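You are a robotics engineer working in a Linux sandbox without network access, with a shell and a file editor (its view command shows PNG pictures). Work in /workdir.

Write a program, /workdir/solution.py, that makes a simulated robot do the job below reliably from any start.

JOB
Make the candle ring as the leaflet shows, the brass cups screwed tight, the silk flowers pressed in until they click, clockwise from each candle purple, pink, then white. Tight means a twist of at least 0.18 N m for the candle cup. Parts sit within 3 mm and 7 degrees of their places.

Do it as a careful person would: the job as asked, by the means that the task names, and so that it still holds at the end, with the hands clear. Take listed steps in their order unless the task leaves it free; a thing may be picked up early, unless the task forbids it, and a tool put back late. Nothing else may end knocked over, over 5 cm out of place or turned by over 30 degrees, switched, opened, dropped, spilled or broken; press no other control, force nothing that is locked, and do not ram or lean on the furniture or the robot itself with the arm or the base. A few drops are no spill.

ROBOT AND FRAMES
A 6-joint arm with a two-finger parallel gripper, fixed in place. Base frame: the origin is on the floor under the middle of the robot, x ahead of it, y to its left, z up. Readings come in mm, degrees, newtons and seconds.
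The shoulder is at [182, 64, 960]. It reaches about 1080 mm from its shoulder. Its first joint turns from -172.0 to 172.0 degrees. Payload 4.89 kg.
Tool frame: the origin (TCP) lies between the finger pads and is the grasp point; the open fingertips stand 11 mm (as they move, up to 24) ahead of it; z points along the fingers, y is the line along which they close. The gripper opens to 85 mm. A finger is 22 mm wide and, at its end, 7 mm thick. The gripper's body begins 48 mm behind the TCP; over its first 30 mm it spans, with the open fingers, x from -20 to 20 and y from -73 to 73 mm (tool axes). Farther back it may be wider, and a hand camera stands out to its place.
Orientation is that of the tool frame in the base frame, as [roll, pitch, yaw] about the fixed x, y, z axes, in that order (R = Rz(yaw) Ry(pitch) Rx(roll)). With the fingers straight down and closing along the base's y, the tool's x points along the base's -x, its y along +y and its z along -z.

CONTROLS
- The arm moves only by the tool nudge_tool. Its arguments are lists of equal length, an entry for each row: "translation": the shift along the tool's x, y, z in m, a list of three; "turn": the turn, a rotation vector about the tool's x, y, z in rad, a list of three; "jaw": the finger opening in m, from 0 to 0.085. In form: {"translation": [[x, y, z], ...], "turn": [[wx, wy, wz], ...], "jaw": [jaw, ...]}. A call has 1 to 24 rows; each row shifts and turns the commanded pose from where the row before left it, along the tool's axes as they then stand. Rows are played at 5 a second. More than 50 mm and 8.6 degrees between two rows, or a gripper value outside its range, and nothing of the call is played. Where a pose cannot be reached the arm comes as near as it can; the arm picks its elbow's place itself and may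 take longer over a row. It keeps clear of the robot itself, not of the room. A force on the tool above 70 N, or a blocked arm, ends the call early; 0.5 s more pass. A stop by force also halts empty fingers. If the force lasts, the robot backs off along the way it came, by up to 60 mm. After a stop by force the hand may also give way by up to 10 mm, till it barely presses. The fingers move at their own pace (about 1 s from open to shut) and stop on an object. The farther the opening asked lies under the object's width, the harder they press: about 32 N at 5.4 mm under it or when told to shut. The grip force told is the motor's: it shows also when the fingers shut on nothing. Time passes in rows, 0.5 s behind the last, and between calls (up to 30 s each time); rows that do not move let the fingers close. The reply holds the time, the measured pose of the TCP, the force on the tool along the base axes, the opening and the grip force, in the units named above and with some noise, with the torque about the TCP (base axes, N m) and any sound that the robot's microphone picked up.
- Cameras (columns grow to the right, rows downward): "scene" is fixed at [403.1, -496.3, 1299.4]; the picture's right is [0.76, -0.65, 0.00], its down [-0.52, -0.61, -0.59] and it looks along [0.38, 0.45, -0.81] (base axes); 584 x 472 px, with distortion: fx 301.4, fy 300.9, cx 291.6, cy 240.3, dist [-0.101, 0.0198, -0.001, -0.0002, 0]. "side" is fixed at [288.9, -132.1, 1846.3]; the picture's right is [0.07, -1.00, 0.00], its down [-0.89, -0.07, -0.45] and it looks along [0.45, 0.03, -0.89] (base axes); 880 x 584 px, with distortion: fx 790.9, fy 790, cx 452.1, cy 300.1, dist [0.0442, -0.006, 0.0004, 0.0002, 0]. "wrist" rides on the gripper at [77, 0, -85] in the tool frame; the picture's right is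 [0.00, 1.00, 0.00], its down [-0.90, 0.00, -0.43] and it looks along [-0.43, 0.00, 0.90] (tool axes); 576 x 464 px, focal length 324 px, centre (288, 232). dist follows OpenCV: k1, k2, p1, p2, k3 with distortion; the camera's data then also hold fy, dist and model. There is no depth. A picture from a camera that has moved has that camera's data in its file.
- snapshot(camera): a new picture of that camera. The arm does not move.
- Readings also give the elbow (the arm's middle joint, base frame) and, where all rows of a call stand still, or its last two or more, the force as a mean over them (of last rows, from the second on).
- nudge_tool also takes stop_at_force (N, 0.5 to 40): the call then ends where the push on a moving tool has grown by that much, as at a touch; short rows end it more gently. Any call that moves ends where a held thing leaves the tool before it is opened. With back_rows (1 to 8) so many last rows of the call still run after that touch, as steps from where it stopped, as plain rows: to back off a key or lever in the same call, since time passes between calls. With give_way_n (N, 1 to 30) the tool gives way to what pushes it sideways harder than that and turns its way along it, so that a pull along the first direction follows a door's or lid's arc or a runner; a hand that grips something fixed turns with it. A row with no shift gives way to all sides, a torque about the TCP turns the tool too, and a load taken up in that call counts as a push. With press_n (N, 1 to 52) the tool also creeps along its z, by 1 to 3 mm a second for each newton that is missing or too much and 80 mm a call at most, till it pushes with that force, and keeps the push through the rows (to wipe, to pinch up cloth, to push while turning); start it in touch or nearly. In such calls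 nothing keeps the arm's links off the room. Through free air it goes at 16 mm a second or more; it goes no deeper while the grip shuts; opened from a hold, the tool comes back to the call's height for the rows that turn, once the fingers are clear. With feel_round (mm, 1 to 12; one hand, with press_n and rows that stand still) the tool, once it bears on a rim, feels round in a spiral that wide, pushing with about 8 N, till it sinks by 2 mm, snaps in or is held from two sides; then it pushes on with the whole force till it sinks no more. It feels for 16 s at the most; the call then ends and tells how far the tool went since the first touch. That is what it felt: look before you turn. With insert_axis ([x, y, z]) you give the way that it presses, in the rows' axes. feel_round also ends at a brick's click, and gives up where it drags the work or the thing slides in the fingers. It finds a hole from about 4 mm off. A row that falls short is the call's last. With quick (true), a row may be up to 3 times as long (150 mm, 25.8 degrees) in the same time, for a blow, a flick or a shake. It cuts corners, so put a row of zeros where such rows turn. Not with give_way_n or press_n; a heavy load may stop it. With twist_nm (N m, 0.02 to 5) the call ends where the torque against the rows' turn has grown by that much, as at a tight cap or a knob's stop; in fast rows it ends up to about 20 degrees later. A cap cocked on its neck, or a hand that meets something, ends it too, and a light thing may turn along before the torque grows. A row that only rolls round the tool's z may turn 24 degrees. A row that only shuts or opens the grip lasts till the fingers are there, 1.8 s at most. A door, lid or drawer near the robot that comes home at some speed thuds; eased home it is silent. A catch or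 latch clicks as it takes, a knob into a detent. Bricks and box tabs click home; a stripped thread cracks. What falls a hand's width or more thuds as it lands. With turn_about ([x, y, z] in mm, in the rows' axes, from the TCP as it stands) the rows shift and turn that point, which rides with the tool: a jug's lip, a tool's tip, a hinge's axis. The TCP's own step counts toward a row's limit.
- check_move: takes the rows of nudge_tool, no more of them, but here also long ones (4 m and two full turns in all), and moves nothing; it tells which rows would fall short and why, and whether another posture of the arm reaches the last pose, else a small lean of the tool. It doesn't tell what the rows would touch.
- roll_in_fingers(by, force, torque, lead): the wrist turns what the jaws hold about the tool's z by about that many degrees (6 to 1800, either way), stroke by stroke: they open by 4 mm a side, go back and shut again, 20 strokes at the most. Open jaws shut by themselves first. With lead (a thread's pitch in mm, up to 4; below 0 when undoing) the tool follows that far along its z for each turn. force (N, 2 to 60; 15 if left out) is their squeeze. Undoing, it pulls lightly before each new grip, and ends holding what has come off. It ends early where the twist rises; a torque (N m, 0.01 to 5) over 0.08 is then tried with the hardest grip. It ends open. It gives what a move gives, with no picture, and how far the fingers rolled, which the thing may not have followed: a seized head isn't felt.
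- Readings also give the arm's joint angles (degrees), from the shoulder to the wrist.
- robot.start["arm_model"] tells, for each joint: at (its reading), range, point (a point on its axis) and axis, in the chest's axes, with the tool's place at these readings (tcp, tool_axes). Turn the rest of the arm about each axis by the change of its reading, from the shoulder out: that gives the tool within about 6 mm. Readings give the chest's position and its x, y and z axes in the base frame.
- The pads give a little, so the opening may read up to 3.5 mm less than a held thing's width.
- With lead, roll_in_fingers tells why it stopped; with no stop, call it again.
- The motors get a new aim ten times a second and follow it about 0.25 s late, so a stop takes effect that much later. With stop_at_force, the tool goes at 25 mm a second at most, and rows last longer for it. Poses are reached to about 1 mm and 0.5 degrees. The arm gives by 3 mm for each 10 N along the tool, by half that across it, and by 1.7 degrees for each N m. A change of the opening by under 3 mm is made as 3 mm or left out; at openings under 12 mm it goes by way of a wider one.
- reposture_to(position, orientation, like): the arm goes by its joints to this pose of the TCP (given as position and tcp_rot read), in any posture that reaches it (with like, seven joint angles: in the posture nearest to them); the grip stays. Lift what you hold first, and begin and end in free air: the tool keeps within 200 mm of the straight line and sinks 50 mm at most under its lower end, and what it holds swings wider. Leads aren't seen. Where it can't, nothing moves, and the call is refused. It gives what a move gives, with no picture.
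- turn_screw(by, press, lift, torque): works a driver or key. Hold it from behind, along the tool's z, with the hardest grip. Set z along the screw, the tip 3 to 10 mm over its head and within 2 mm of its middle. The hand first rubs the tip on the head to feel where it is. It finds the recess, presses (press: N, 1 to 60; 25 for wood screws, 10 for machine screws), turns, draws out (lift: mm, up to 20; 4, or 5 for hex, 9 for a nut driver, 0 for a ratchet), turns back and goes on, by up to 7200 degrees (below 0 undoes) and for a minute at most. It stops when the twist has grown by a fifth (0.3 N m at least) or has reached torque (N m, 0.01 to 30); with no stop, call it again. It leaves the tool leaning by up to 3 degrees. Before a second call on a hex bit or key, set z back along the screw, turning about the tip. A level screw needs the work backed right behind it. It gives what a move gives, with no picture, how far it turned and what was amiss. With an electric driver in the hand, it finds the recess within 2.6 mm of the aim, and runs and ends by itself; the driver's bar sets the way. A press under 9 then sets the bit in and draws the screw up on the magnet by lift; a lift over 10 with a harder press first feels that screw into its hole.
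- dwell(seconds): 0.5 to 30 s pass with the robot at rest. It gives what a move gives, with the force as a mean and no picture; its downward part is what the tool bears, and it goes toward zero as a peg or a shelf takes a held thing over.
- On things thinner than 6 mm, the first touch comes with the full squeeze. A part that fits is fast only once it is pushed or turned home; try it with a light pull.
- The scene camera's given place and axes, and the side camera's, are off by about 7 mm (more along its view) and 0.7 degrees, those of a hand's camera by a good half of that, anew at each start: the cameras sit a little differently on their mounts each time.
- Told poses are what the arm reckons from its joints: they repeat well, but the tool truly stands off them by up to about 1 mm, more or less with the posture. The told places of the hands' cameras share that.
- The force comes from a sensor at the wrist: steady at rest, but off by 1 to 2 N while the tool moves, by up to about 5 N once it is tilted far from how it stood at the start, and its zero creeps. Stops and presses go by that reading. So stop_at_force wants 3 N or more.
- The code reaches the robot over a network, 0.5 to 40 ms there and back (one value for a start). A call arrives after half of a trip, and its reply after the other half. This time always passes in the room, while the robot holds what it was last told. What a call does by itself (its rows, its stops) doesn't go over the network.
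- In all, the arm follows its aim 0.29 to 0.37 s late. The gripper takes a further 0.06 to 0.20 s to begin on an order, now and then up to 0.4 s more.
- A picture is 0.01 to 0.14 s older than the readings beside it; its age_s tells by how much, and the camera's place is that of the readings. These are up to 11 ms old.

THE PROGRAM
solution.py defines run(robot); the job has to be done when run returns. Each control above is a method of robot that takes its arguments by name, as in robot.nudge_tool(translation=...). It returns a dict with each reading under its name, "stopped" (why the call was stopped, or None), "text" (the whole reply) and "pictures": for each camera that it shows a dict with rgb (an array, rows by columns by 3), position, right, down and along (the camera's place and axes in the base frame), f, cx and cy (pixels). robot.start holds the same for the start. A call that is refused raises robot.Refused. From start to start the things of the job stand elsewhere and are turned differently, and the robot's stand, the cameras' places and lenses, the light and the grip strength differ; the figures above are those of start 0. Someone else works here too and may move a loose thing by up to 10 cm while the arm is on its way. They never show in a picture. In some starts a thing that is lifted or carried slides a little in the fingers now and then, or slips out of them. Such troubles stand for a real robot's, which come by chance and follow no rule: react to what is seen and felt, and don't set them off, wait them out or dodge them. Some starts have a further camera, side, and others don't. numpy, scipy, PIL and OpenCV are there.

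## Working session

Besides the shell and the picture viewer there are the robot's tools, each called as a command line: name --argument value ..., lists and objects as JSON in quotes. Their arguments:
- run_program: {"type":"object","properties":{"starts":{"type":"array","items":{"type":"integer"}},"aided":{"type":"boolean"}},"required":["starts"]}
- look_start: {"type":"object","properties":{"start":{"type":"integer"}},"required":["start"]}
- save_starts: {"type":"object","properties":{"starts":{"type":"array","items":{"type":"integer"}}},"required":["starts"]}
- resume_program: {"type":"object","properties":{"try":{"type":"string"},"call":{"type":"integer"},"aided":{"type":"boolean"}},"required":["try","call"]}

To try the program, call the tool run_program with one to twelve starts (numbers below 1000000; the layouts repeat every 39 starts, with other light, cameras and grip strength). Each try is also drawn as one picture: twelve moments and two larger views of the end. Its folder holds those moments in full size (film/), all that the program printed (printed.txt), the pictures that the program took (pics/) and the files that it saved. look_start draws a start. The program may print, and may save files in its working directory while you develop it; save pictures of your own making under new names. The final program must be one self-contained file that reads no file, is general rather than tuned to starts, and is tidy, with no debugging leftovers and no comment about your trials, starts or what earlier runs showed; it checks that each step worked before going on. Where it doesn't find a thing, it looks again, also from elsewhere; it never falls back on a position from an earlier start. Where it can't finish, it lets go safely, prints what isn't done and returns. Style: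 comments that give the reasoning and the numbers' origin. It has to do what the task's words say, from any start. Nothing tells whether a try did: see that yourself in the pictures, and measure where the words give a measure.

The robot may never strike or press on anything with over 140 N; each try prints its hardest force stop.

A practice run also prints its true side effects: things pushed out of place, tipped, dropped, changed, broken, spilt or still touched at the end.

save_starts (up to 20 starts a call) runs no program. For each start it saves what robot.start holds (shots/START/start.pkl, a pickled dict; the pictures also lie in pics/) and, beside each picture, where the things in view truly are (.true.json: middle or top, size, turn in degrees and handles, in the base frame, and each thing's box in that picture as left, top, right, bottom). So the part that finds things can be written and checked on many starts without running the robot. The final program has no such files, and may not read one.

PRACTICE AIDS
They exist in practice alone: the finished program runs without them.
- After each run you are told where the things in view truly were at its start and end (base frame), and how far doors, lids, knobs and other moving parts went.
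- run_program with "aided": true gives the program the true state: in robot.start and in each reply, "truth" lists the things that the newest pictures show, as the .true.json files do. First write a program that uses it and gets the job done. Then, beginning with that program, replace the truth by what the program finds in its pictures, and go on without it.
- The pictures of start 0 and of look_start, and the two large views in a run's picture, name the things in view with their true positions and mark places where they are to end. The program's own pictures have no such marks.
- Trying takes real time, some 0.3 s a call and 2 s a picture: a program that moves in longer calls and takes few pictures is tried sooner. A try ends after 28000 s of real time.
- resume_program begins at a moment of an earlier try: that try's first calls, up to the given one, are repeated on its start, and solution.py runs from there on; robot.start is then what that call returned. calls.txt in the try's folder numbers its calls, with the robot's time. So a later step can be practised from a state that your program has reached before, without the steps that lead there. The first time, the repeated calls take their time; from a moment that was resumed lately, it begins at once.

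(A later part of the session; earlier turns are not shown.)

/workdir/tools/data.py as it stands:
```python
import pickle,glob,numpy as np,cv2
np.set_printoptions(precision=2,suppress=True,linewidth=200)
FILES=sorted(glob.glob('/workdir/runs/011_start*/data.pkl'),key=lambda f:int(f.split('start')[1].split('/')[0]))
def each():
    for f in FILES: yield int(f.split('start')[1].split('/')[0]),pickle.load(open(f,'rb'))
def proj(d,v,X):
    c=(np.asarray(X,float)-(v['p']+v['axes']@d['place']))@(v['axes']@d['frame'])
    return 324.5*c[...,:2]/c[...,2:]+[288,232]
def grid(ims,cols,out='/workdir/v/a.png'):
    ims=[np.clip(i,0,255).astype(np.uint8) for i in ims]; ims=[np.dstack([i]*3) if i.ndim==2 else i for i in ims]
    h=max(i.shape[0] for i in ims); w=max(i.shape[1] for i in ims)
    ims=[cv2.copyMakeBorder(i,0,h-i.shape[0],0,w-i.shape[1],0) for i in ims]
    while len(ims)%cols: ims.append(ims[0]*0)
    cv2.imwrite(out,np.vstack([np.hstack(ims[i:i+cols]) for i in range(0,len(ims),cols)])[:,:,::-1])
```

```bash
cd /workdir && cat src/f_job.py; cat src/dev2.py; cat tools/env.py
```

```text
# --------------------------------------------------------------------- job

# The leaflet's steps in order: a kind of part, and how many places clockwise from a stud it goes.
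STEPS = (("collar", 0), ("cup", 0), ("pink", 2), ("purple", 1), ("white", 3), ("candle", 0))


class Job:
    def __init__(self, robot):
        self.robot = robot
        self.arm = Arm(robot)
        self.planner = Planner(self.arm)
        self.camera = Camera(robot.start["pictures"]["wrist"], self.arm.p, self.arm.axes)
        self.ring = self.bench = None
        self.todo = [(kind, stud + offset) for kind, offset in STEPS for stud in (0, 4, 8)]
        self.surveys = 0
        self.held = None       # the part in the fingers, in the tool frame
        self.grasp = None
        self.plumb = UP        # the line, in the tool frame, along which its foot is well known

    # ------------------------------------------------------------- looking

    def look(self):
        arm = self.arm
        reply = self.robot.snapshot(camera="wrist")
        arm.listen(reply)
        return View(self.camera, reply["pictures"]["wrist"]["rgb"], arm.p, arm.axes, arm.width)

    def look_at(self, target, distance, slope, obstacles, line=None, **wishes):
        line = self.camera.sight if line is None else line
        self.arm.travel(*self.planner.viewpoint(target, self.camera.place, line, distance,
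                                                obstacles, slope, **wishes), obstacles)
        return self.look()

    def look_from(self, eye, axes, obstacles):
        """A picture from a camera position, or from as near to it as the arm reaches."""
        p = eye - axes @ self.camera.place
        options = p + np.arange(0, 300, 15)[:, None] * unit((self.arm.kinematics.base - p) * [1, 1, 0])
        ok = self.arm.kinematics.joints(options, np.tile(axes, (len(options), 1, 1)))[1]
        self.arm.travel(options[np.argmax(ok)], axes, obstacles)
        return self.look()

    def overview(self, obstacles):
        """Pictures along the whole bench and of the leaflet; every second round from elsewhere."""
        self.arm.jaw = 85.0
        centre, other = self.ring.centre, self.surveys % 2
        self.surveys += 1
        row = np.array([-440, -220, 0, 220, 440]) * (1.15 if other else 1.0)
        row = row[::-1] if self.arm.p[1] > centre[1] else row
        x, z, lean = (-110, 430, -4) if other else (-230, 460, 8)
        views = [self.look_from(centre + [x, y, z], tool_axes(0, lean), obstacles) for y in row]
        return views + [self.look_from(centre + [-130, y, 370], tool_axes(0, 32), obstacles)
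                        for y in np.sign(row[-1]) * np.array([130, -130])]

    def missing(self):
        return {kind: sum(kind == wanted for wanted, _ in self.todo) for kind, _ in STEPS}

    def chart(self, views):
        """Map the bench from an overview, adding one from elsewhere if something is not found."""
        self.bench.find_leaflet(views)
        if not self.bench.survey(views, self.missing()):
            views = views + self.overview(self.bench.obstacles())
            self.bench.find_leaflet(views)
            self.bench.survey(views, self.missing())

    def survey(self):
        views = self.overview(self.bench.obstacles())
        self.ring.follow(views[2])
        self.chart(views)

    def find_ring(self):
        """Look about from high up; nothing is known yet, so the hand does not sink."""
        arm = self.arm
        arm.jaw = 85.0
        below = Obstacles(arm.p[2] - 60)
        for yaw, out in ((0, 330), (0, 480), (30, 400), (-30, 400), (60, 400), (-60, 400)):
            eye = arm.kinematics.base + out * heading(yaw) + 340 * UP
            view = self.look_from(eye, tool_axes(yaw, 15), below)
            centre = spot_ring(view)
            if centre is not None:
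                return centre
        raise Trouble("the ring was not found")

    def set_up(self):
        """Find the ring, feel the bench's height in its middle, and calibrate the camera on it."""
        arm = self.arm
        self.ring = ring = Ring(self.find_ring())
        unknown = Obstacles(ring.centre[2] + 200)    # the candles stand 135 high
        views = self.overview(unknown)
        centres = [centre for centre in map(spot_ring, views[:5]) if centre is not None]
        ring.centre = np.median(centres + [ring.centre], 0)

        shut = tip_reach(0)
        arm.jaw = 0.0
        arm.travel(ring.centre + 270 * UP, FINGERS_DOWN, unknown)
        arm.line(ring.centre + (shut + 45) * UP)
        for by, step in ((-90, 4.0), (-10, 1.0)):
            if not arm.touch(by * UP, 4, step):
                raise Trouble("the bench was not felt")
            ring.centre[2] = arm.p[2] - shut
            arm.shift(4 * UP)
        arm.shift(110 * UP)
        arm.jaw = 85.0

        hole = level_grid(ring.centre, 20, 2)
        grey = np.median(views[2].sample(views[2].rgb.astype(np.float32), hole), (0, 1))
        self.camera.grey = grey / grey[1]
        views = [View(self.camera, view.rgb, view.p, view.axes, view.opening) for view in views]
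        bench = Bench(ring)
        bench.find_leaflet(views)
        bench.survey(views, self.missing())
        obstacles = bench.obstacles()
        close = [self.look_at(ring.centre + SOCKET_TOP * UP, distance, slope, obstacles,
                              yaws=yaw + np.arange(-30, 31, 10))
                 for yaw, distance, slope in ((0, 290, 20), (90, 250, 12), (180, 290, 15), (-90, 250, 12))]
        calibrate(self.camera, ring, close)
        self.bench = Bench(ring)
        self.chart(views)

    def inspect(self, part):
        """Measure a loose part closely from two sides."""
        self.arm.jaw = 85.0
        bench, views = self.bench, []
        obstacles = bench.obstacles()
        distance = 240 if part.kind == "candle" else 200
        for _ in range(2):
            unlike = [unit(part.middle - view.eye) for view in views]
            views.append(self.look_at(part.middle, distance, 36, obstacles, unlike=unlike))
        matches, found = bench.fit(part.kind, part.middle, views)
        if part.kind == "collar":
            matches, found = bench.recentre(found, views)
        if matches.min() < SURE[part.kind]:
            bench.duds.append(part.middle)
            raise Trouble("the %s is not where it was" % part.kind)
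        bench.parts[bench.parts.index(part)] = found
        return found

    # ------------------------------------------------------------ handling

    def hold(self, held):
        self.held = held
        self.arm.load = None if held is None else held.balls()

    def carried(self):
        return self.held.carried_to(self.arm.p, self.arm.axes)

    def check_grip(self):
        # The pads give, and a ragged head is not equally wide all round.
        if abs(self.arm.width - self.grasp.width) > (6 if self.grasp.width > 50 else 3):
            raise Trouble("the %s is not in the fingers as meant" % self.grasp.part.kind)

    def pick(self, part, grasp):
        arm, planner, bench = self.arm, self.planner, self.bench
        others = bench.obstacles(without=part)
        stance = planner.stance(grasp.part, part, grasp.opening, others)
        arm.jaw = grasp.opening
        arm.travel(stance.p - planner.BACK * stance.axes[:, 2], stance.axes, bench.obstacles())
        # A last look: somebody may have moved the part meanwhile.
        matches, found = bench.recentre(part, [self.look()])
        if matches[0] < SURE[part.kind] or norm(found.foot - part.foot) > 5:
            raise Trouble("the %s is not where it was" % part.kind)
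        found = part.moved((found.foot - part.foot) * (1 if part.kind == "collar" else 0.5))
        _, p, axes = planner.stance(grasp.part, found, grasp.opening, others, like=arm.axes)
        z = axes[:, 2]
        arm.settle(p - 30 * z, axes)
        if arm.touch(30 * z, 4, 5.0) and norm(arm.p - p) > 2.5:
            raise Trouble("the fingers met something on the way to the %s" % part.kind)
        arm.settle(p, axes)
        self.grasp, self.plumb = grasp, UP @ arm.axes
        bench.parts.remove(part)
        arm.grip(0)
        held = found.seen_from(arm.p, arm.axes)
        self.hold(held.moved([0, -held.middle[1], 0]))    # the fingers centre what they take
        self.check_grip()
        arm.shift(planner.LIFT * UP, 10)
        self.check_grip()

    def let_go(self):
        """Open the fingers and draw them back."""
        arm = self.arm
        arm.grip(self.grasp.opening)
        self.hold(None)
        arm.shift(-self.planner.BACK * arm.axes[:, 2], 12)

    def hover(self, target, height, obstacles, like=None):
        """Bring the held part to a height over a pose; the tool's stance for that pose."""
        stance = self.planner.stance(self.held, target, self.grasp.opening, obstacles, like)
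        if stance.room < -4:
            raise Trouble("no room to set the %s down" % target.kind)
        self.arm.travel(stance.p + height * UP, stance.axes, obstacles)
        self.check_grip()
        return stance

    def touch_down(self, rest):
        """Lower the held part onto the bench."""
        self.hover(rest, 30, self.bench.obstacles())
        self.arm.shift(-16 * UP)
        if not self.arm.touch(-34 * UP, 3, 1.5):
            raise Trouble("the bench was not felt under the %s" % rest.kind)

    def put_down(self, rest):
        self.touch_down(rest)
        part = self.carried()
        self.arm.shift(0.8 * UP)
        self.let_go()
        self.bench.parts.append(part)
        return part

    def roomiest(self, axes):
        """The resting pose for the held part, with one of the given axes, that has most room."""
        obstacles = self.bench.obstacles()
        rests = [self.held.resting(spot, axis) for axis in axes
                 for spot in self.bench.stations(obstacles, self.ring.centre)]
        if not rests:
            raise Trouble("no free spot on the bench")
        return max(rests, key=lambda rest: min(25, self.planner.stance(
            self.held, rest, self.grasp.opening, obstacles).room))

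    def fetch(self, kind, number):
        """Take a part so that it can go to its place, regrasping it on the bench if need be."""
        bench, planner = self.bench, self.planner
        target = Part(kind, self.ring.place(number, SEAT[kind]))
        loose = [part for part in bench.parts if part.kind == kind]
        if not loose:
            raise Trouble("no %s was found" % kind)
        # The easiest first: each one taken makes room for the others.
        part = max(loose, key=lambda part: np.clip(
            planner.direct(part, target, bench.obstacles(part))[0], -20, 20) - norm(part.foot) / 100)
        for _ in range(5):
            part = self.inspect(part)
            others = bench.obstacles(without=part)
            room, grasp = planner.direct(part, target, others)
            if room >= planner.LEAST:
                return self.pick(part, grasp)
            grasp, rest = planner.regrasp(part, target, bench.stations(others, part.middle), others)
            self.pick(part, grasp)
            part = self.put_down(rest)
        raise Trouble("the %s could not be turned for its place" % kind)

    def gauge(self):
        """Measure the part in the fingers against the bare bench in the ring's middle.

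        A picture gives no depth, so the foot is moved square to `plumb` as far as that
        works: its height was known when it stood on something. Returns how far it moved.
        """
        held, camera, ring = self.held, self.camera, self.ring
        line = unit(held.foot - camera.place)
        distance = max(290, norm(held.foot - camera.place) + 190)
        view = self.look_at(ring.centre, distance, 0, self.bench.obstacles(), line)
        self.check_grip()
        if ring.track(view, 0) is None:
            ring.follow(view)
        doubt = np.eye(3) - 0.9 * np.outer(self.plumb, self.plumb)
        ways = np.array([doubt @ way / (way @ doubt @ way) for way in square_to(line)])
        if held.kind == "collar":
            # Seen in a frame on the hub's top, the hole is a dot on a level face.
            hub = np.array([*square_to(held.axis), held.axis])
            on_hub = View(camera, view.rgb, -hub @ held.at(held.length - 0.5), hub, view.opening)
            dot = dark_dot(on_hub, np.zeros(3), 5)
            if dot is None:
                raise Trouble("the collar is not in the fingers as meant")
            found = held.moved(dot @ hub)
        else:
            model = Silhouette(held.kind, [view])

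            def pose(x):
                part = held.moved(np.zeros(3), x[2:])
                part.foot = held.foot + x[:2] @ ways
                return part.carried_to(view.p, view.axes)

            # A swing of 4 degrees has to win some 15 pixels; a cup or candle hardly swings.
            stiff = 1.0 if held.kind in FLOWERS else 12.0
            part = model.climb(pose, np.zeros(4), (3, 3, 6, 6), 5, lambda x: stiff * x[2:] @ x[2:])[1]
            if model.match(part)[0] < SURE[held.kind]:
                raise Trouble("the %s is not in the fingers as meant" % held.kind)
            found = part.seen_from(view.p, view.axes)
        self.hold(found)
        return norm(found.foot - held.foot)

    def feel_length(self):
        """Touch the bench with the part's foot, to learn how far it has slid in the fingers."""
        self.touch_down(self.roomiest([UP]))
        self.plumb = UP @ self.arm.axes
        self.hold(self.held.moved((self.bench.level - self.carried().lowest()) * self.plumb))
        self.arm.shift(self.planner.LIFT * UP)

    # ------------------------------------------------------------- fitting

    def insert(self, number):
        """Lower the held part into or onto its place; true once it is in."""
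        arm, ring, kind = self.arm, self.ring, self.held.kind
        obstacles = self.bench.obstacles()
        travel = MOUTH[kind] - SEAT[kind]
        self.hover(ring.seated(kind, number), travel + 32, obstacles)
        spot = ring.track(self.look(), number)
        if spot is None:
            return False
        _, p, axes = self.planner.stance(self.held, Part(kind, spot + SEAT[kind] * UP),
                                         self.grasp.opening, obstacles, like=arm.axes)
        arm.line(p + (travel + 4) * UP, axes, 10)
        arm.settle(p + (travel + 4) * UP, axes)
        arm.zero()
        # A cup sinks 4 mm onto its stud before the thread begins.
        enough = {"collar": travel - 4, "cup": 2.2, "candle": travel - 4}.get(kind, 6.0)

        def sunk():
            return ring.centre[2] + MOUTH[kind] - self.carried().foot[2]

        arm.touch(-(travel + 7) * UP, 3.5, 1.5)
        if sunk() < enough:
            arm.feel_for_hole(4, 9)
        self.check_grip()
        if enough <= sunk() <= (6.5 if kind == "cup" else travel + 3):
            return True
        arm.shift((travel + 32) * UP, 10)
        return False

    def press_home(self):
        """Push the flower down, ever harder, till it clicks."""
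        arm = self.arm
        for force in (16, 28, 40):
            if "snap" in arm.heard or "click" in arm.heard:
                break
            arm.touch(-20 * UP, max(force - arm.push, 3), 1.0)
        arm.unload()
        return "snap" in arm.heard or "click" in arm.heard

    def screw_tight(self):
        """Roll the cup down its thread (1 mm pitch, some four turns) till it is tight."""
        arm = self.arm
        self.hold(None)
        arm.jaw = self.grasp.opening
        for _ in range(5):
            # 0.25 N m leaves a margin over the 0.18 asked for.
            reply = arm.take(self.robot.roll_in_fingers(by=900, force=25, torque=0.25, lead=1.0))
            if "rose to the torque" in (reply["stopped"] or ""):
                return
        self.let_go()
        raise Trouble("the cup did not get tight")

    def in_place(self, steps):
        """Those of some fitted parts that a picture shows at their places, from one side or another."""
        obstacles, seen, sides = self.bench.obstacles(), set(), []
        for attempt in range(4):
            doubtful = [self.ring.seated(*step) for step in steps if step not in seen]
            if not doubtful:
                break
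            if attempt:
                middle = np.mean([part.middle for part in doubtful], 0)
                view = self.look_at(middle, 330, 25, obstacles, unlike=sides)
                sides.append(unit(middle - view.eye))
            else:
                view = self.look()
            seen.update(step for step in steps if view.shows_part(self.ring.seated(*step)))
        return seen

    def fit_part(self, kind, number):
        arm = self.arm
        self.fetch(kind, number)
        for attempt in range(4):
            # A part that has slid in the fingers, or has missed once, needs its length felt.
            if (self.gauge() > 4 or attempt % 2) and kind != "collar":
                self.feel_length()
                self.gauge()
            arm.heard = ""
            if not self.insert(number):
                continue
            if kind == "cup":
                self.screw_tight()
            elif kind in FLOWERS:
                if not self.press_home():
                    arm.shift(45 * UP, 10)
                    continue
            else:
                arm.touch(-6 * UP, 8, 1.0)
                arm.unload()
            self.let_go()
            self.ring.fitted[number].append(kind)
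            # A collar, green on green, was felt to go down its stud.
            if kind != "collar" and not self.in_place([(kind, number)]):
                self.ring.fitted[number].remove(kind)
                raise Trouble("the %s did not stay in its place" % kind)
            return
        raise Trouble("the %s did not go into its place" % kind)

    def recover(self):
        """Get the hand free and clear, setting down what it still holds."""
        arm = self.arm
        if self.held is not None and arm.width > 6:
            arm.shift(self.planner.LIFT * UP, 10)
            try:
                self.put_down(self.roomiest(rest_axes(self.held.kind)))
            except Trouble:
                self.let_go()
        else:
            self.hold(None)
            arm.shift(-30 * arm.axes[:, 2] + 15 * UP, 10)

    def persist(self, step, tries, prepare=None):
        """Do a step, getting clear and preparing anew each time that it fails."""
        for attempt in range(tries):
            try:
                if attempt and prepare:
                    prepare()
                return step()
            except (Trouble, self.robot.Refused) as trouble:
                print("Looking again: %s." % trouble)
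                self.recover()
        raise Trouble("a step failed %d times" % tries)

    def work(self):
        self.persist(self.set_up, 3)
        for _ in range(3):
            while self.todo:
                self.persist(lambda: self.fit_part(*self.todo[0]), 7, self.survey)
                self.todo.pop(0)
            # What is not screwed or clicked in could have been knocked out since.
            candles = [("candle", stud) for stud in (0, 4, 8)]
            self.todo = sorted(set(candles) - self.persist(lambda: self.in_place(candles), 2))
            if not self.todo:
                return
            for kind, number in self.todo:
                self.ring.fitted[number].remove(kind)


def run(robot):
    job = Job(robot)
    try:
        job.work()
    except (Trouble, robot.Refused) as trouble:
        print("Stopped: %s." % trouble)
    job.arm.shift(60 * UP)
    if job.todo:
        print("Not fitted: " + ", ".join("%s at place %d" % step for step in job.todo))
    else:
        print("The candle ring is complete.")


# ======================================================== development only
import pickle, builtins, time as _t, traceback
_log=open('log.txt','w'); _J=[]
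def print(*a,**k):
    if a and isinstance(a[0],str) and a[0].startswith(('Looking','Stopped','Not fitted','The candle')): builtins.print(*a)
    builtins.print(('%6.1f'%_J[0].arm.reply['clock']) if _J else '',*a,file=_log,**k); _log.flush()
np.set_printoptions(precision=1,suppress=True,linewidth=200)
def _f(x):
    if isinstance(x,Part): return '<%s %s t%.1f y%.0f>'%(x.kind,x.foot,x.tilt,bearing(x.axis))
    if isinstance(x,Grasp): return '<G sl%.0f w%.0f>'%(np.degrees(np.arctan2(-x.part.axis[0],-x.part.axis[2])),x.width)
    if isinstance(x,Stance): return '<S %.1f %s z%s>'%(x.room,x.p,x.axes[:,2])
    if isinstance(x,View): return 'V%s'%getattr(x,'n','')
    if isinstance(x,(tuple,list,set)): return '('+' '.join(_f(y) for y in list(x)[:6])+')'
    if isinstance(x,np.ndarray): return np.array2string(x,precision=2) if x.size<7 else '[..]'
    if isinstance(x,(float,np.floating)): return '%.2f'%x
    return str(x) if isinstance(x,(str,int,bool,np.bool_,type(None))) else ''
def _trace(cls,name,extra=None,when=None):
    old=getattr(cls,name)
    def new(self,*a,**k):
        t=_t.process_time()
        try: r=old(self,*a,**k)
        except Trouble as e:
            print(' !',name,_f(a),e); raise
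        if when is None or when(self,*a,**k): print(name,_f(a),'->',_f(r),extra(self) if extra else '','[%.1fs]'%(_t.process_time()-t) if _t.process_time()-t>1.5 else '')
        return r
    setattr(cls,name,new)
_STD={'clock','position','tcp_rot','ft_force','moment','width','grip_force','joint angles','elbow',"joints allow a turn about the tool's z of",'chest position','chest axes','truth','pictures','mean force'}
def _arm(a): return '%s F%s M%s w%.1f %s'%(a.p,a.reply['ft_force'],a.reply['moment'],a.width,[l[:260].split('; the commanded')[0] for l in a.reply['text'].split('\n') if l.split(':')[0] not in _STD])
_look=Job.look; _n=[0]
def _look2(self):
    v=_look(self); _n[0]+=1; v.n=_n[0]; c=self.camera
    pickle.dump(dict(png=cv2.imencode('.png',v.rgb)[1],p=v.p,axes=v.axes,width=v.opening,place=c.place,frame=c.frame,grey=c.grey,
        held=None if self.held is None else (self.held.kind,self.held.foot,self.held.axis),plumb=self.plumb,by=[f.name for f in traceback.extract_stack()[-6:-1]],todo=self.todo[:1],
        ring=None if self.ring is None else (self.ring.centre.copy(),self.ring.yaw,{k:list(x) for k,x in self.ring.fitted.items()}),
        bench=None if self.bench is None else ([(p.kind,p.foot,p.axis) for p in self.bench.parts],self.bench.holders,self.bench.leaflet,self.bench.extent)),open('v%03d.pkl'%v.n,'wb'))
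    return v
Job.look=_look2
_init=Job.__init__
def _init2(self,robot): _init(self,robot); _J.append(self)
Job.__init__=_init2
for n in ('fit_part','put_down','feel_length','insert','press_home','screw_tight','recover','hover'): _trace(Job,n)
_trace(Job,'pick',lambda j:'w%.1f held %s'%(j.arm.width,_f(j.held)))
_trace(Job,'gauge',lambda j:'V%d held %s ax %s'%(_n[0],j.held.foot,j.held.axis*57.3))
_trace(Job,'set_up',lambda j:'ring %s %.2f mount %s'%(j.ring.centre,j.ring.yaw,j.camera.place))
_fit=Bench.fit
def _fit2(self,*a,**k):
    m,p=_fit(self,*a,**k); p.m=m.mean(); return m,p
Bench.fit=_fit2
_trace(Bench,'survey',lambda b:'V%d '%_n[0]+' '.join('%.2f%s'%(p.m,_f(p)) for p in sorted(b.parts,key=lambda p:p.kind))+' holders %s leaflet %s'%([(h[0][:2].round().tolist(),(2*h[2]).round().tolist()) for h in b.holders],b.leaflet is not None),when=lambda b,*a:b is _J[0].bench)
_trace(Job,'in_place',lambda j:'V%d'%_n[0])
_trace(Bench,'fit',when=lambda b,*a,**k:'halvings' not in k); _trace(Bench,'recentre')
_trace(Ring,'track',lambda r:'%s %.2f'%(r.centre[:2],r.yaw)); _trace(Ring,'follow'); _trace(Planner,'regrasp')
_trace(Arm,'touch',_arm,when=lambda a,*x:a.reply['stopped'] or a.load is not None); _trace(Arm,'feel_for_hole',_arm); _trace(Arm,'unload',_arm)
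_take=Arm.take
def _take2(self,reply):
    r=_take(self,reply)
    if _J and ('rolled' in reply['text'] or 'heard' in reply['text'] or (reply['stopped'] and 'as much as was asked' not in reply['stopped'])): print('   reply',_arm(self))
    return r
Arm.take=_take2
import sys,os; sys.path.insert(0,'/workdir/tools')
from data import *
exec(compile(''.join(open(f'/workdir/src/{n}.py').read() for n in ('a_core','b_arm','c_plan','d_see','e_find')),'all','exec'))
def camera_of(d):
    v=d['views'][0]; c=Camera(v['cam'],v['p'],v['axes']); c.place=d['place']; return c
def views_of(d,c,*tags): return [View(c,v['rgb'],v['p'],v['axes'],v['width']) for v in d['views'] if v['tag'] in tags or not tags]
def view_pkl(f,c=None):
    p=pickle.load(open(f,'rb')); c=c or Camera(p,p['tcp'],p['R']); return View(c,p['rgb'],p['tcp'],p['R'],p['width'])
COL=dict(green=(0,200,0),brass=(255,220,0),wood=(130,80,30),wax=(0,200,255),pink=(255,90,150),purple=(130,0,220),white=(255,255,255))
def classes(v):
    im=sum(v.maps[k][...,None]*np.array(c) for k,c in COL.items()); im[v.clear==0]=v.rgb[v.clear==0]*1.5+[40,0,0]
    return im

NAME=dict(collar='collar',cup='cup',candle='dinner',pink='rose',purple='chrys')
def setup(d):
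    c=camera_of(d); T=[t for t in d['truth'] if 'ring' in t['name']][0]; r=Ring(np.array(T['centre'],float)-[0,0,21])
    v=views_of(d,c,'ring')[0]; g=np.mean([v.sample(v.rgb.astype(np.float32),level_grid(r.centre,25,2)).mean((0,1)) for v in views_of(d,c,'ring')],0); c.grey=g/g[1]
    calibrate(c,r,views_of(d,c,'ring')); return c,r

def dump(run,n):
    """View of a dev2 dump; .d = the dict, .ring, .bench, .held"""
    d=pickle.load(open(f'/workdir/runs/{run}/v{n:03d}.pkl','rb'))
    c=Camera.__new__(Camera); c.focal=np.array([324.5,324.5]); c.centre=np.array([288.,232.]); 
    if 'focal' in d: c.focal,c.centre=d['focal'],d['centre']
    c.place,c.frame,c.grey=d['place'],d['frame'],d['grey']
    v=View(c,cv2.imdecode(d['png'],1),d['p'],d['axes'],d['width']); v.d=d; v.n=n
    v.held=None if d['held'] is None else Part(*d['held'])
    v.ring=v.bench=None
    if d['ring'] is not None:
        v.ring=Ring(d['ring'][0]); v.ring.yaw=d['ring'][1]; v.ring.fitted=d['ring'][2]
    if d['bench'] is not None:
        b=v.bench=Bench(v.ring); b.parts=[Part(*p) for p in d['bench'][0]]; b.holders,b.leaflet,b.extent=d['bench'][1:4]
    return v
def crop(v,part,size=300,im=None,draw=True,half=None):
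    """zoomed crop round a part with its outline"""
    im=(v.rgb if im is None else im).clip(0,255).astype(np.uint8)
    c=v.project(part.at(part.length/2)); r=half or max(part.length,60)*0.75*v.camera.focal[0]/max((part.middle-v.eye)@(v.axes@v.camera.frame)[:,2],20)
    s=size/2/r; M=np.array([[s,0,size/2-s*c[0]],[0,s,size/2-s*c[1]]])
    out=cv2.warpAffine(im,M,(size,size),flags=cv2.INTER_CUBIC)
    if draw:
        circle=heading(np.arange(0,360,10)); F=np.array([*square_to(part.axis),part.axis])
        for m,piece in PIECES[part.kind]:
            pts=np.vstack([r_*circle+h*UP for h,r_ in piece])@F+part.foot
            px=v.project(pts)@M[:,:2].T+M[:,2]
            cv2.polylines(out,[cv2.convexHull((px*8).round().astype(np.int32))],True,(0,255,255),1,cv2.LINE_AA,3)
    cv2.putText(out,str(getattr(v,'n','')),(3,14),0,0.5,(255,0,0),1)
    return out
```

```bash
cd /workdir && ls runs; cut -c1-260 runs/013_start2/log.txt | grep -n -E "fit_part|gauge|insert|press_home|Looking|!|feel_length" | head -120
```

```text
003_start0
004_start0
005_start0
006_start0
007_start0
008_start0
009_start0
010_start1
010_start2
010_start3
010_start7
011_start11
011_start13
011_start19
011_start2
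011_start23
011_start25
011_start28
011_start34
011_start37
011_start7
012_start0
013_start0
013_start2
10:  81.5 gauge () -> 1.11 V16 held [-1.9  0.1 33.2] ax [  0.1  -0.  -57.3] 
14:  93.0 insert (0) -> True  
17:  97.7 fit_part (collar 0) -> None  
23: 124.7 gauge () -> 0.18 V21 held [-0.1  0.2 32.9] ax [  0.3  -0.1 -57.3] 
27: 135.2 insert (4) -> True  
30: 139.7 fit_part (collar 4) -> None  
36: 166.7 gauge () -> 0.18 V26 held [ 0.1  0.1 33.3] ax [ -0.4   0.2 -57.3] 
40: 179.0 insert (8) -> True  
43: 183.4 fit_part (collar 8) -> None  
55: 246.9 gauge () -> 0.86 V34 held [-0.5  0.1 39.6] ax [ -1.5  -0.1 -57.3] 
59: 252.8 insert (0) -> True  
64: 362.6 fit_part (cup 0) -> None  [2.2s]
76: 424.7 gauge () -> 0.43 V43 held [-0.6  0.1 39.5] ax [ -1.   -0.1 -57.3] 
80: 430.7 insert (4) -> True  
85: 542.1 fit_part (cup 4) -> None  [2.5s]
104: 643.8 gauge () -> 0.21 V55 held [ 0.2  0.  40.2] ax [ -0.8  -0.1 -57.3] 
110: 656.9 insert (8) -> True  
115: 770.0 fit_part (cup 8) -> None  [9.1s]
120: 797.6 gauge () -> 0.75 V61 held [21.2 -0.8 46.1] ax [-28.7   3.5 -49.5] 
126: 809.7 insert (2) -> True  
128: 810.8 press_home () -> True  
130: 814.2 fit_part (pink 2) -> None  
135: 839.5 gauge () -> 2.13 V67 held [19.8  2.  46.6] ax [-26.6  -1.4 -50.7] 
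141: 854.2 insert (6) -> True  
143: 855.3 press_home () -> True  
145: 858.3 fit_part (pink 6) -> None  
150: 887.5 gauge () -> 0.67 V73 held [20.6 -0.3 46.3] ax [-26.8   1.4 -50.6] 
156: 900.4 insert (10) -> True  
158: 901.5 press_home () -> True  
160: 904.5 fit_part (pink 10) -> None  
165: 931.7 gauge () -> 0.38 V79 held [14.1  0.3 34.4] ax [-35.9   3.8 -44.5] 
171: 948.1 insert (1) -> True  
173: 949.2 press_home () -> True  
175: 952.2 fit_part (purple 1) -> None  
180: 974.8 gauge () -> 0.75 V85 held [14.8  0.8 34.9] ax [-35.3  -1.6 -45.1] 
184: 986.9 insert (5) -> True  
190: 997.0 press_home () -> True  
192:1003.1 fit_part (purple 5) -> None  
197:1037.2 gauge () -> 0.94 V92 held [15.1 -0.9 34.7] ax [-33.7   1.5 -46.3] 
203:1054.6 insert (9) -> True  
207:1064.7  ! touch ([ -0.  -0. -20.] 38.80 1.00) the part slipped out
208:1064.7  ! press_home () the part slipped out
209:1064.7  ! fit_part (purple 9) the part slipped out
210:1064.7 Looking again: the part slipped out.
211:1071.3  ! hover (<purple [ 689.4 -300.4  741.1] t51.6 y0> 30 ) the purple is not in the fingers as meant
212:1071.3  ! put_down (<purple [ 689.4 -300.4  741.1] t51.6 y0>) the purple is not in the fingers as meant
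221:1123.9 gauge () -> 1.88 V104 held [15.6 -1.3 35.6] ax [-37.3   0.8 -43.5] 
225:1134.0 insert (9) -> True  
228:1139.7 Looking again: 40.1 is not a number from 0.5 to 40.
240:1195.2 gauge () -> 1.19 V116 held [17.7 -0.4 33.3] ax [-39.9  -1.6 -41.1] 
246:1205.3 insert (9) -> True  
251:1214.6 press_home () -> False  
253:1220.7 gauge () -> 2.37 V118 held [18.3 -2.7 33.5] ax [-44.    2.4 -36.6] 
256:1233.2 feel_length () -> None  
258:1237.4 gauge () -> 1.57 V119 held [17.5 -2.7 34.7] ax [-44.3   2.4 -36.3] 
264:1255.6 insert (9) -> True  
269:1264.2 press_home () -> False  
271:1270.4 gauge () -> 4.55 V121 held [13.5 -3.9 36.7] ax [-43.5   6.1 -36.8] 
274:1283.0 feel_length () -> None  
276:1287.0 gauge () -> 0.64 V122 held [13.6 -4.2 37.5] ax [-43.8   5.4 -36.5] 
280:1301.0 insert (9) -> True  
285:1314.6 press_home () -> False  
286:1321.3  ! gauge () the purple is not in the fingers as meant
287:1321.3  ! fit_part (purple 9) the purple is not in the fingers as meant
288:1321.3 Looking again: the purple is not in the fingers as meant.
289:1327.6  ! hover (<purple [ 569.3 -105.9  741.1] t51.6 y0> 30 ) the purple is not in the fingers as meant
290:1327.6  ! put_down (<purple [ 569.3 -105.9  741.1] t51.6 y0>) the purple is not in the fingers as meant
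299:1379.5 gauge () -> 1.36 V135 held [17.7 -0.8 33.9] ax [-42.   -2.3 -38.9] 
303:1392.1 insert (9) -> True  
308:1401.3 press_home () -> False  
310:1407.4 gauge () -> 1.37 V137 held [19.  -0.5 34.4] ax [-44.7  -1.3 -35.8] 
313:1415.7 feel_length () -> None  
315:1419.9 gauge () -> 1.01 V138 held [18.4 -0.9 35. ] ax [-45.2  -1.3 -35.2] 
321:1437.4 insert (9) -> True  
326:1445.6 press_home () -> False  
328:1452.3 gauge () -> 0.75 V140 held [18.4 -1.7 35. ] ax [-45.2   1.  -35.2] 
334:1469.7 insert (9) -> True  
339:1478.3 press_home () -> False  
341:1484.8 gauge () -> 7.77 V142 held [11.6 -3.2 38.5] ax [-44.    5.4 -36.3] 
344:1493.5 feel_length () -> None  
346:1497.8 gauge () -> 0.61 V143 held [12.1 -3.  38.2] ax [-43.9   4.6 -36.6] 
349:1503.3 insert (9) -> False  
350:1503.3  ! fit_part (purple 9) the purple did not go into its place
351:1503.3 Looking again: the purple did not go into its place.
364:1586.1 gauge () -> 0.68 V162 held [20.2 -0.5 31.5] ax [-44.2  -1.7 -36.4] 
370:1596.5 insert (9) -> True  
375:1605.5 press_home () -> False  
377:1611.8 gauge () -> 1.70 V164 held [20.2 -2.2 31.6] ax [-44.3   1.7 -36.3] 
380:1624.2 feel_length () -> None  
382:1628.3 gauge () -> 1.20 V165 held [19.7 -2.9 32.3] ax [-44.5   3.2 -36. ] 
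388:1646.1 insert (9) -> True  
394:1654.5 press_home () -> True  
396:1662.8 fit_part (purple 9) -> None  [2.1s]
401:1692.0 gauge () -> 2.15 V172 held [19.9  0.1 48.1] ax [-28.5   0.3 -49.7] 
407:1705.2 insert (3) -> True  
409:1706.3 press_home () -> True  
411:1709.2 fit_part (white 3) -> None  
416:1739.5 gauge () -> 2.97 V178 held [18.6 -0.2 47.8] ax [-24.8  -0.1 -51.7] 
422:1756.4 insert (7) -> True  
424:1757.5 press_home () -> True  
426:1760.4 fit_part (white 7) -> None  
431:1790.3 gauge () -> 3.22 V184 held [18.2  0.1 47.9] ax [-24.   -1.5 -52. ] 
437:1805.3 insert (11) -> True  
439:1806.4 press_home () -> True  
441:1809.6 fit_part (white 11) -> None  
446:1833.1 gauge () -> 1.25 V190 held [ -0.2  -0.5 113.7] ax [  2.7   0.1 -57.2] 
451:1860.1 insert (0) -> True  
455:1864.8 fit_part (candle 0) -> None  
460:1886.5 gauge () -> 6.41 V196 held [  6.2  -1.2 114.3] ax [  0.1   0.3 -57.3] 
463:1893.3 feel_length () -> None  
465:1895.7  ! follow (V197) the ring is not in sight
466:1895.7  ! gauge () the ring is not in sight
467:1895.7  ! fit_part (candle 4) the ring is not in sight
468:1895.7 Looking again: the ring is not in sight.
469:1897.2  ! hover (<candle [ 527.5 -105.   750.2] t90.0 y0> 30 ) no room to set the candle down
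470:1897.2  ! put_down (<candle [ 527.5 -105.   750.2] t90.0 y0>) no room to set the candle down
480:1949.8  ! follow (V208) the ring is not in sight
481:1949.8  ! gauge () the ring is not in sight
482:1949.8  ! fit_part (candle 4) the ring is not in sight
483:1949.8 Looking again: the ring is not in sight.
```

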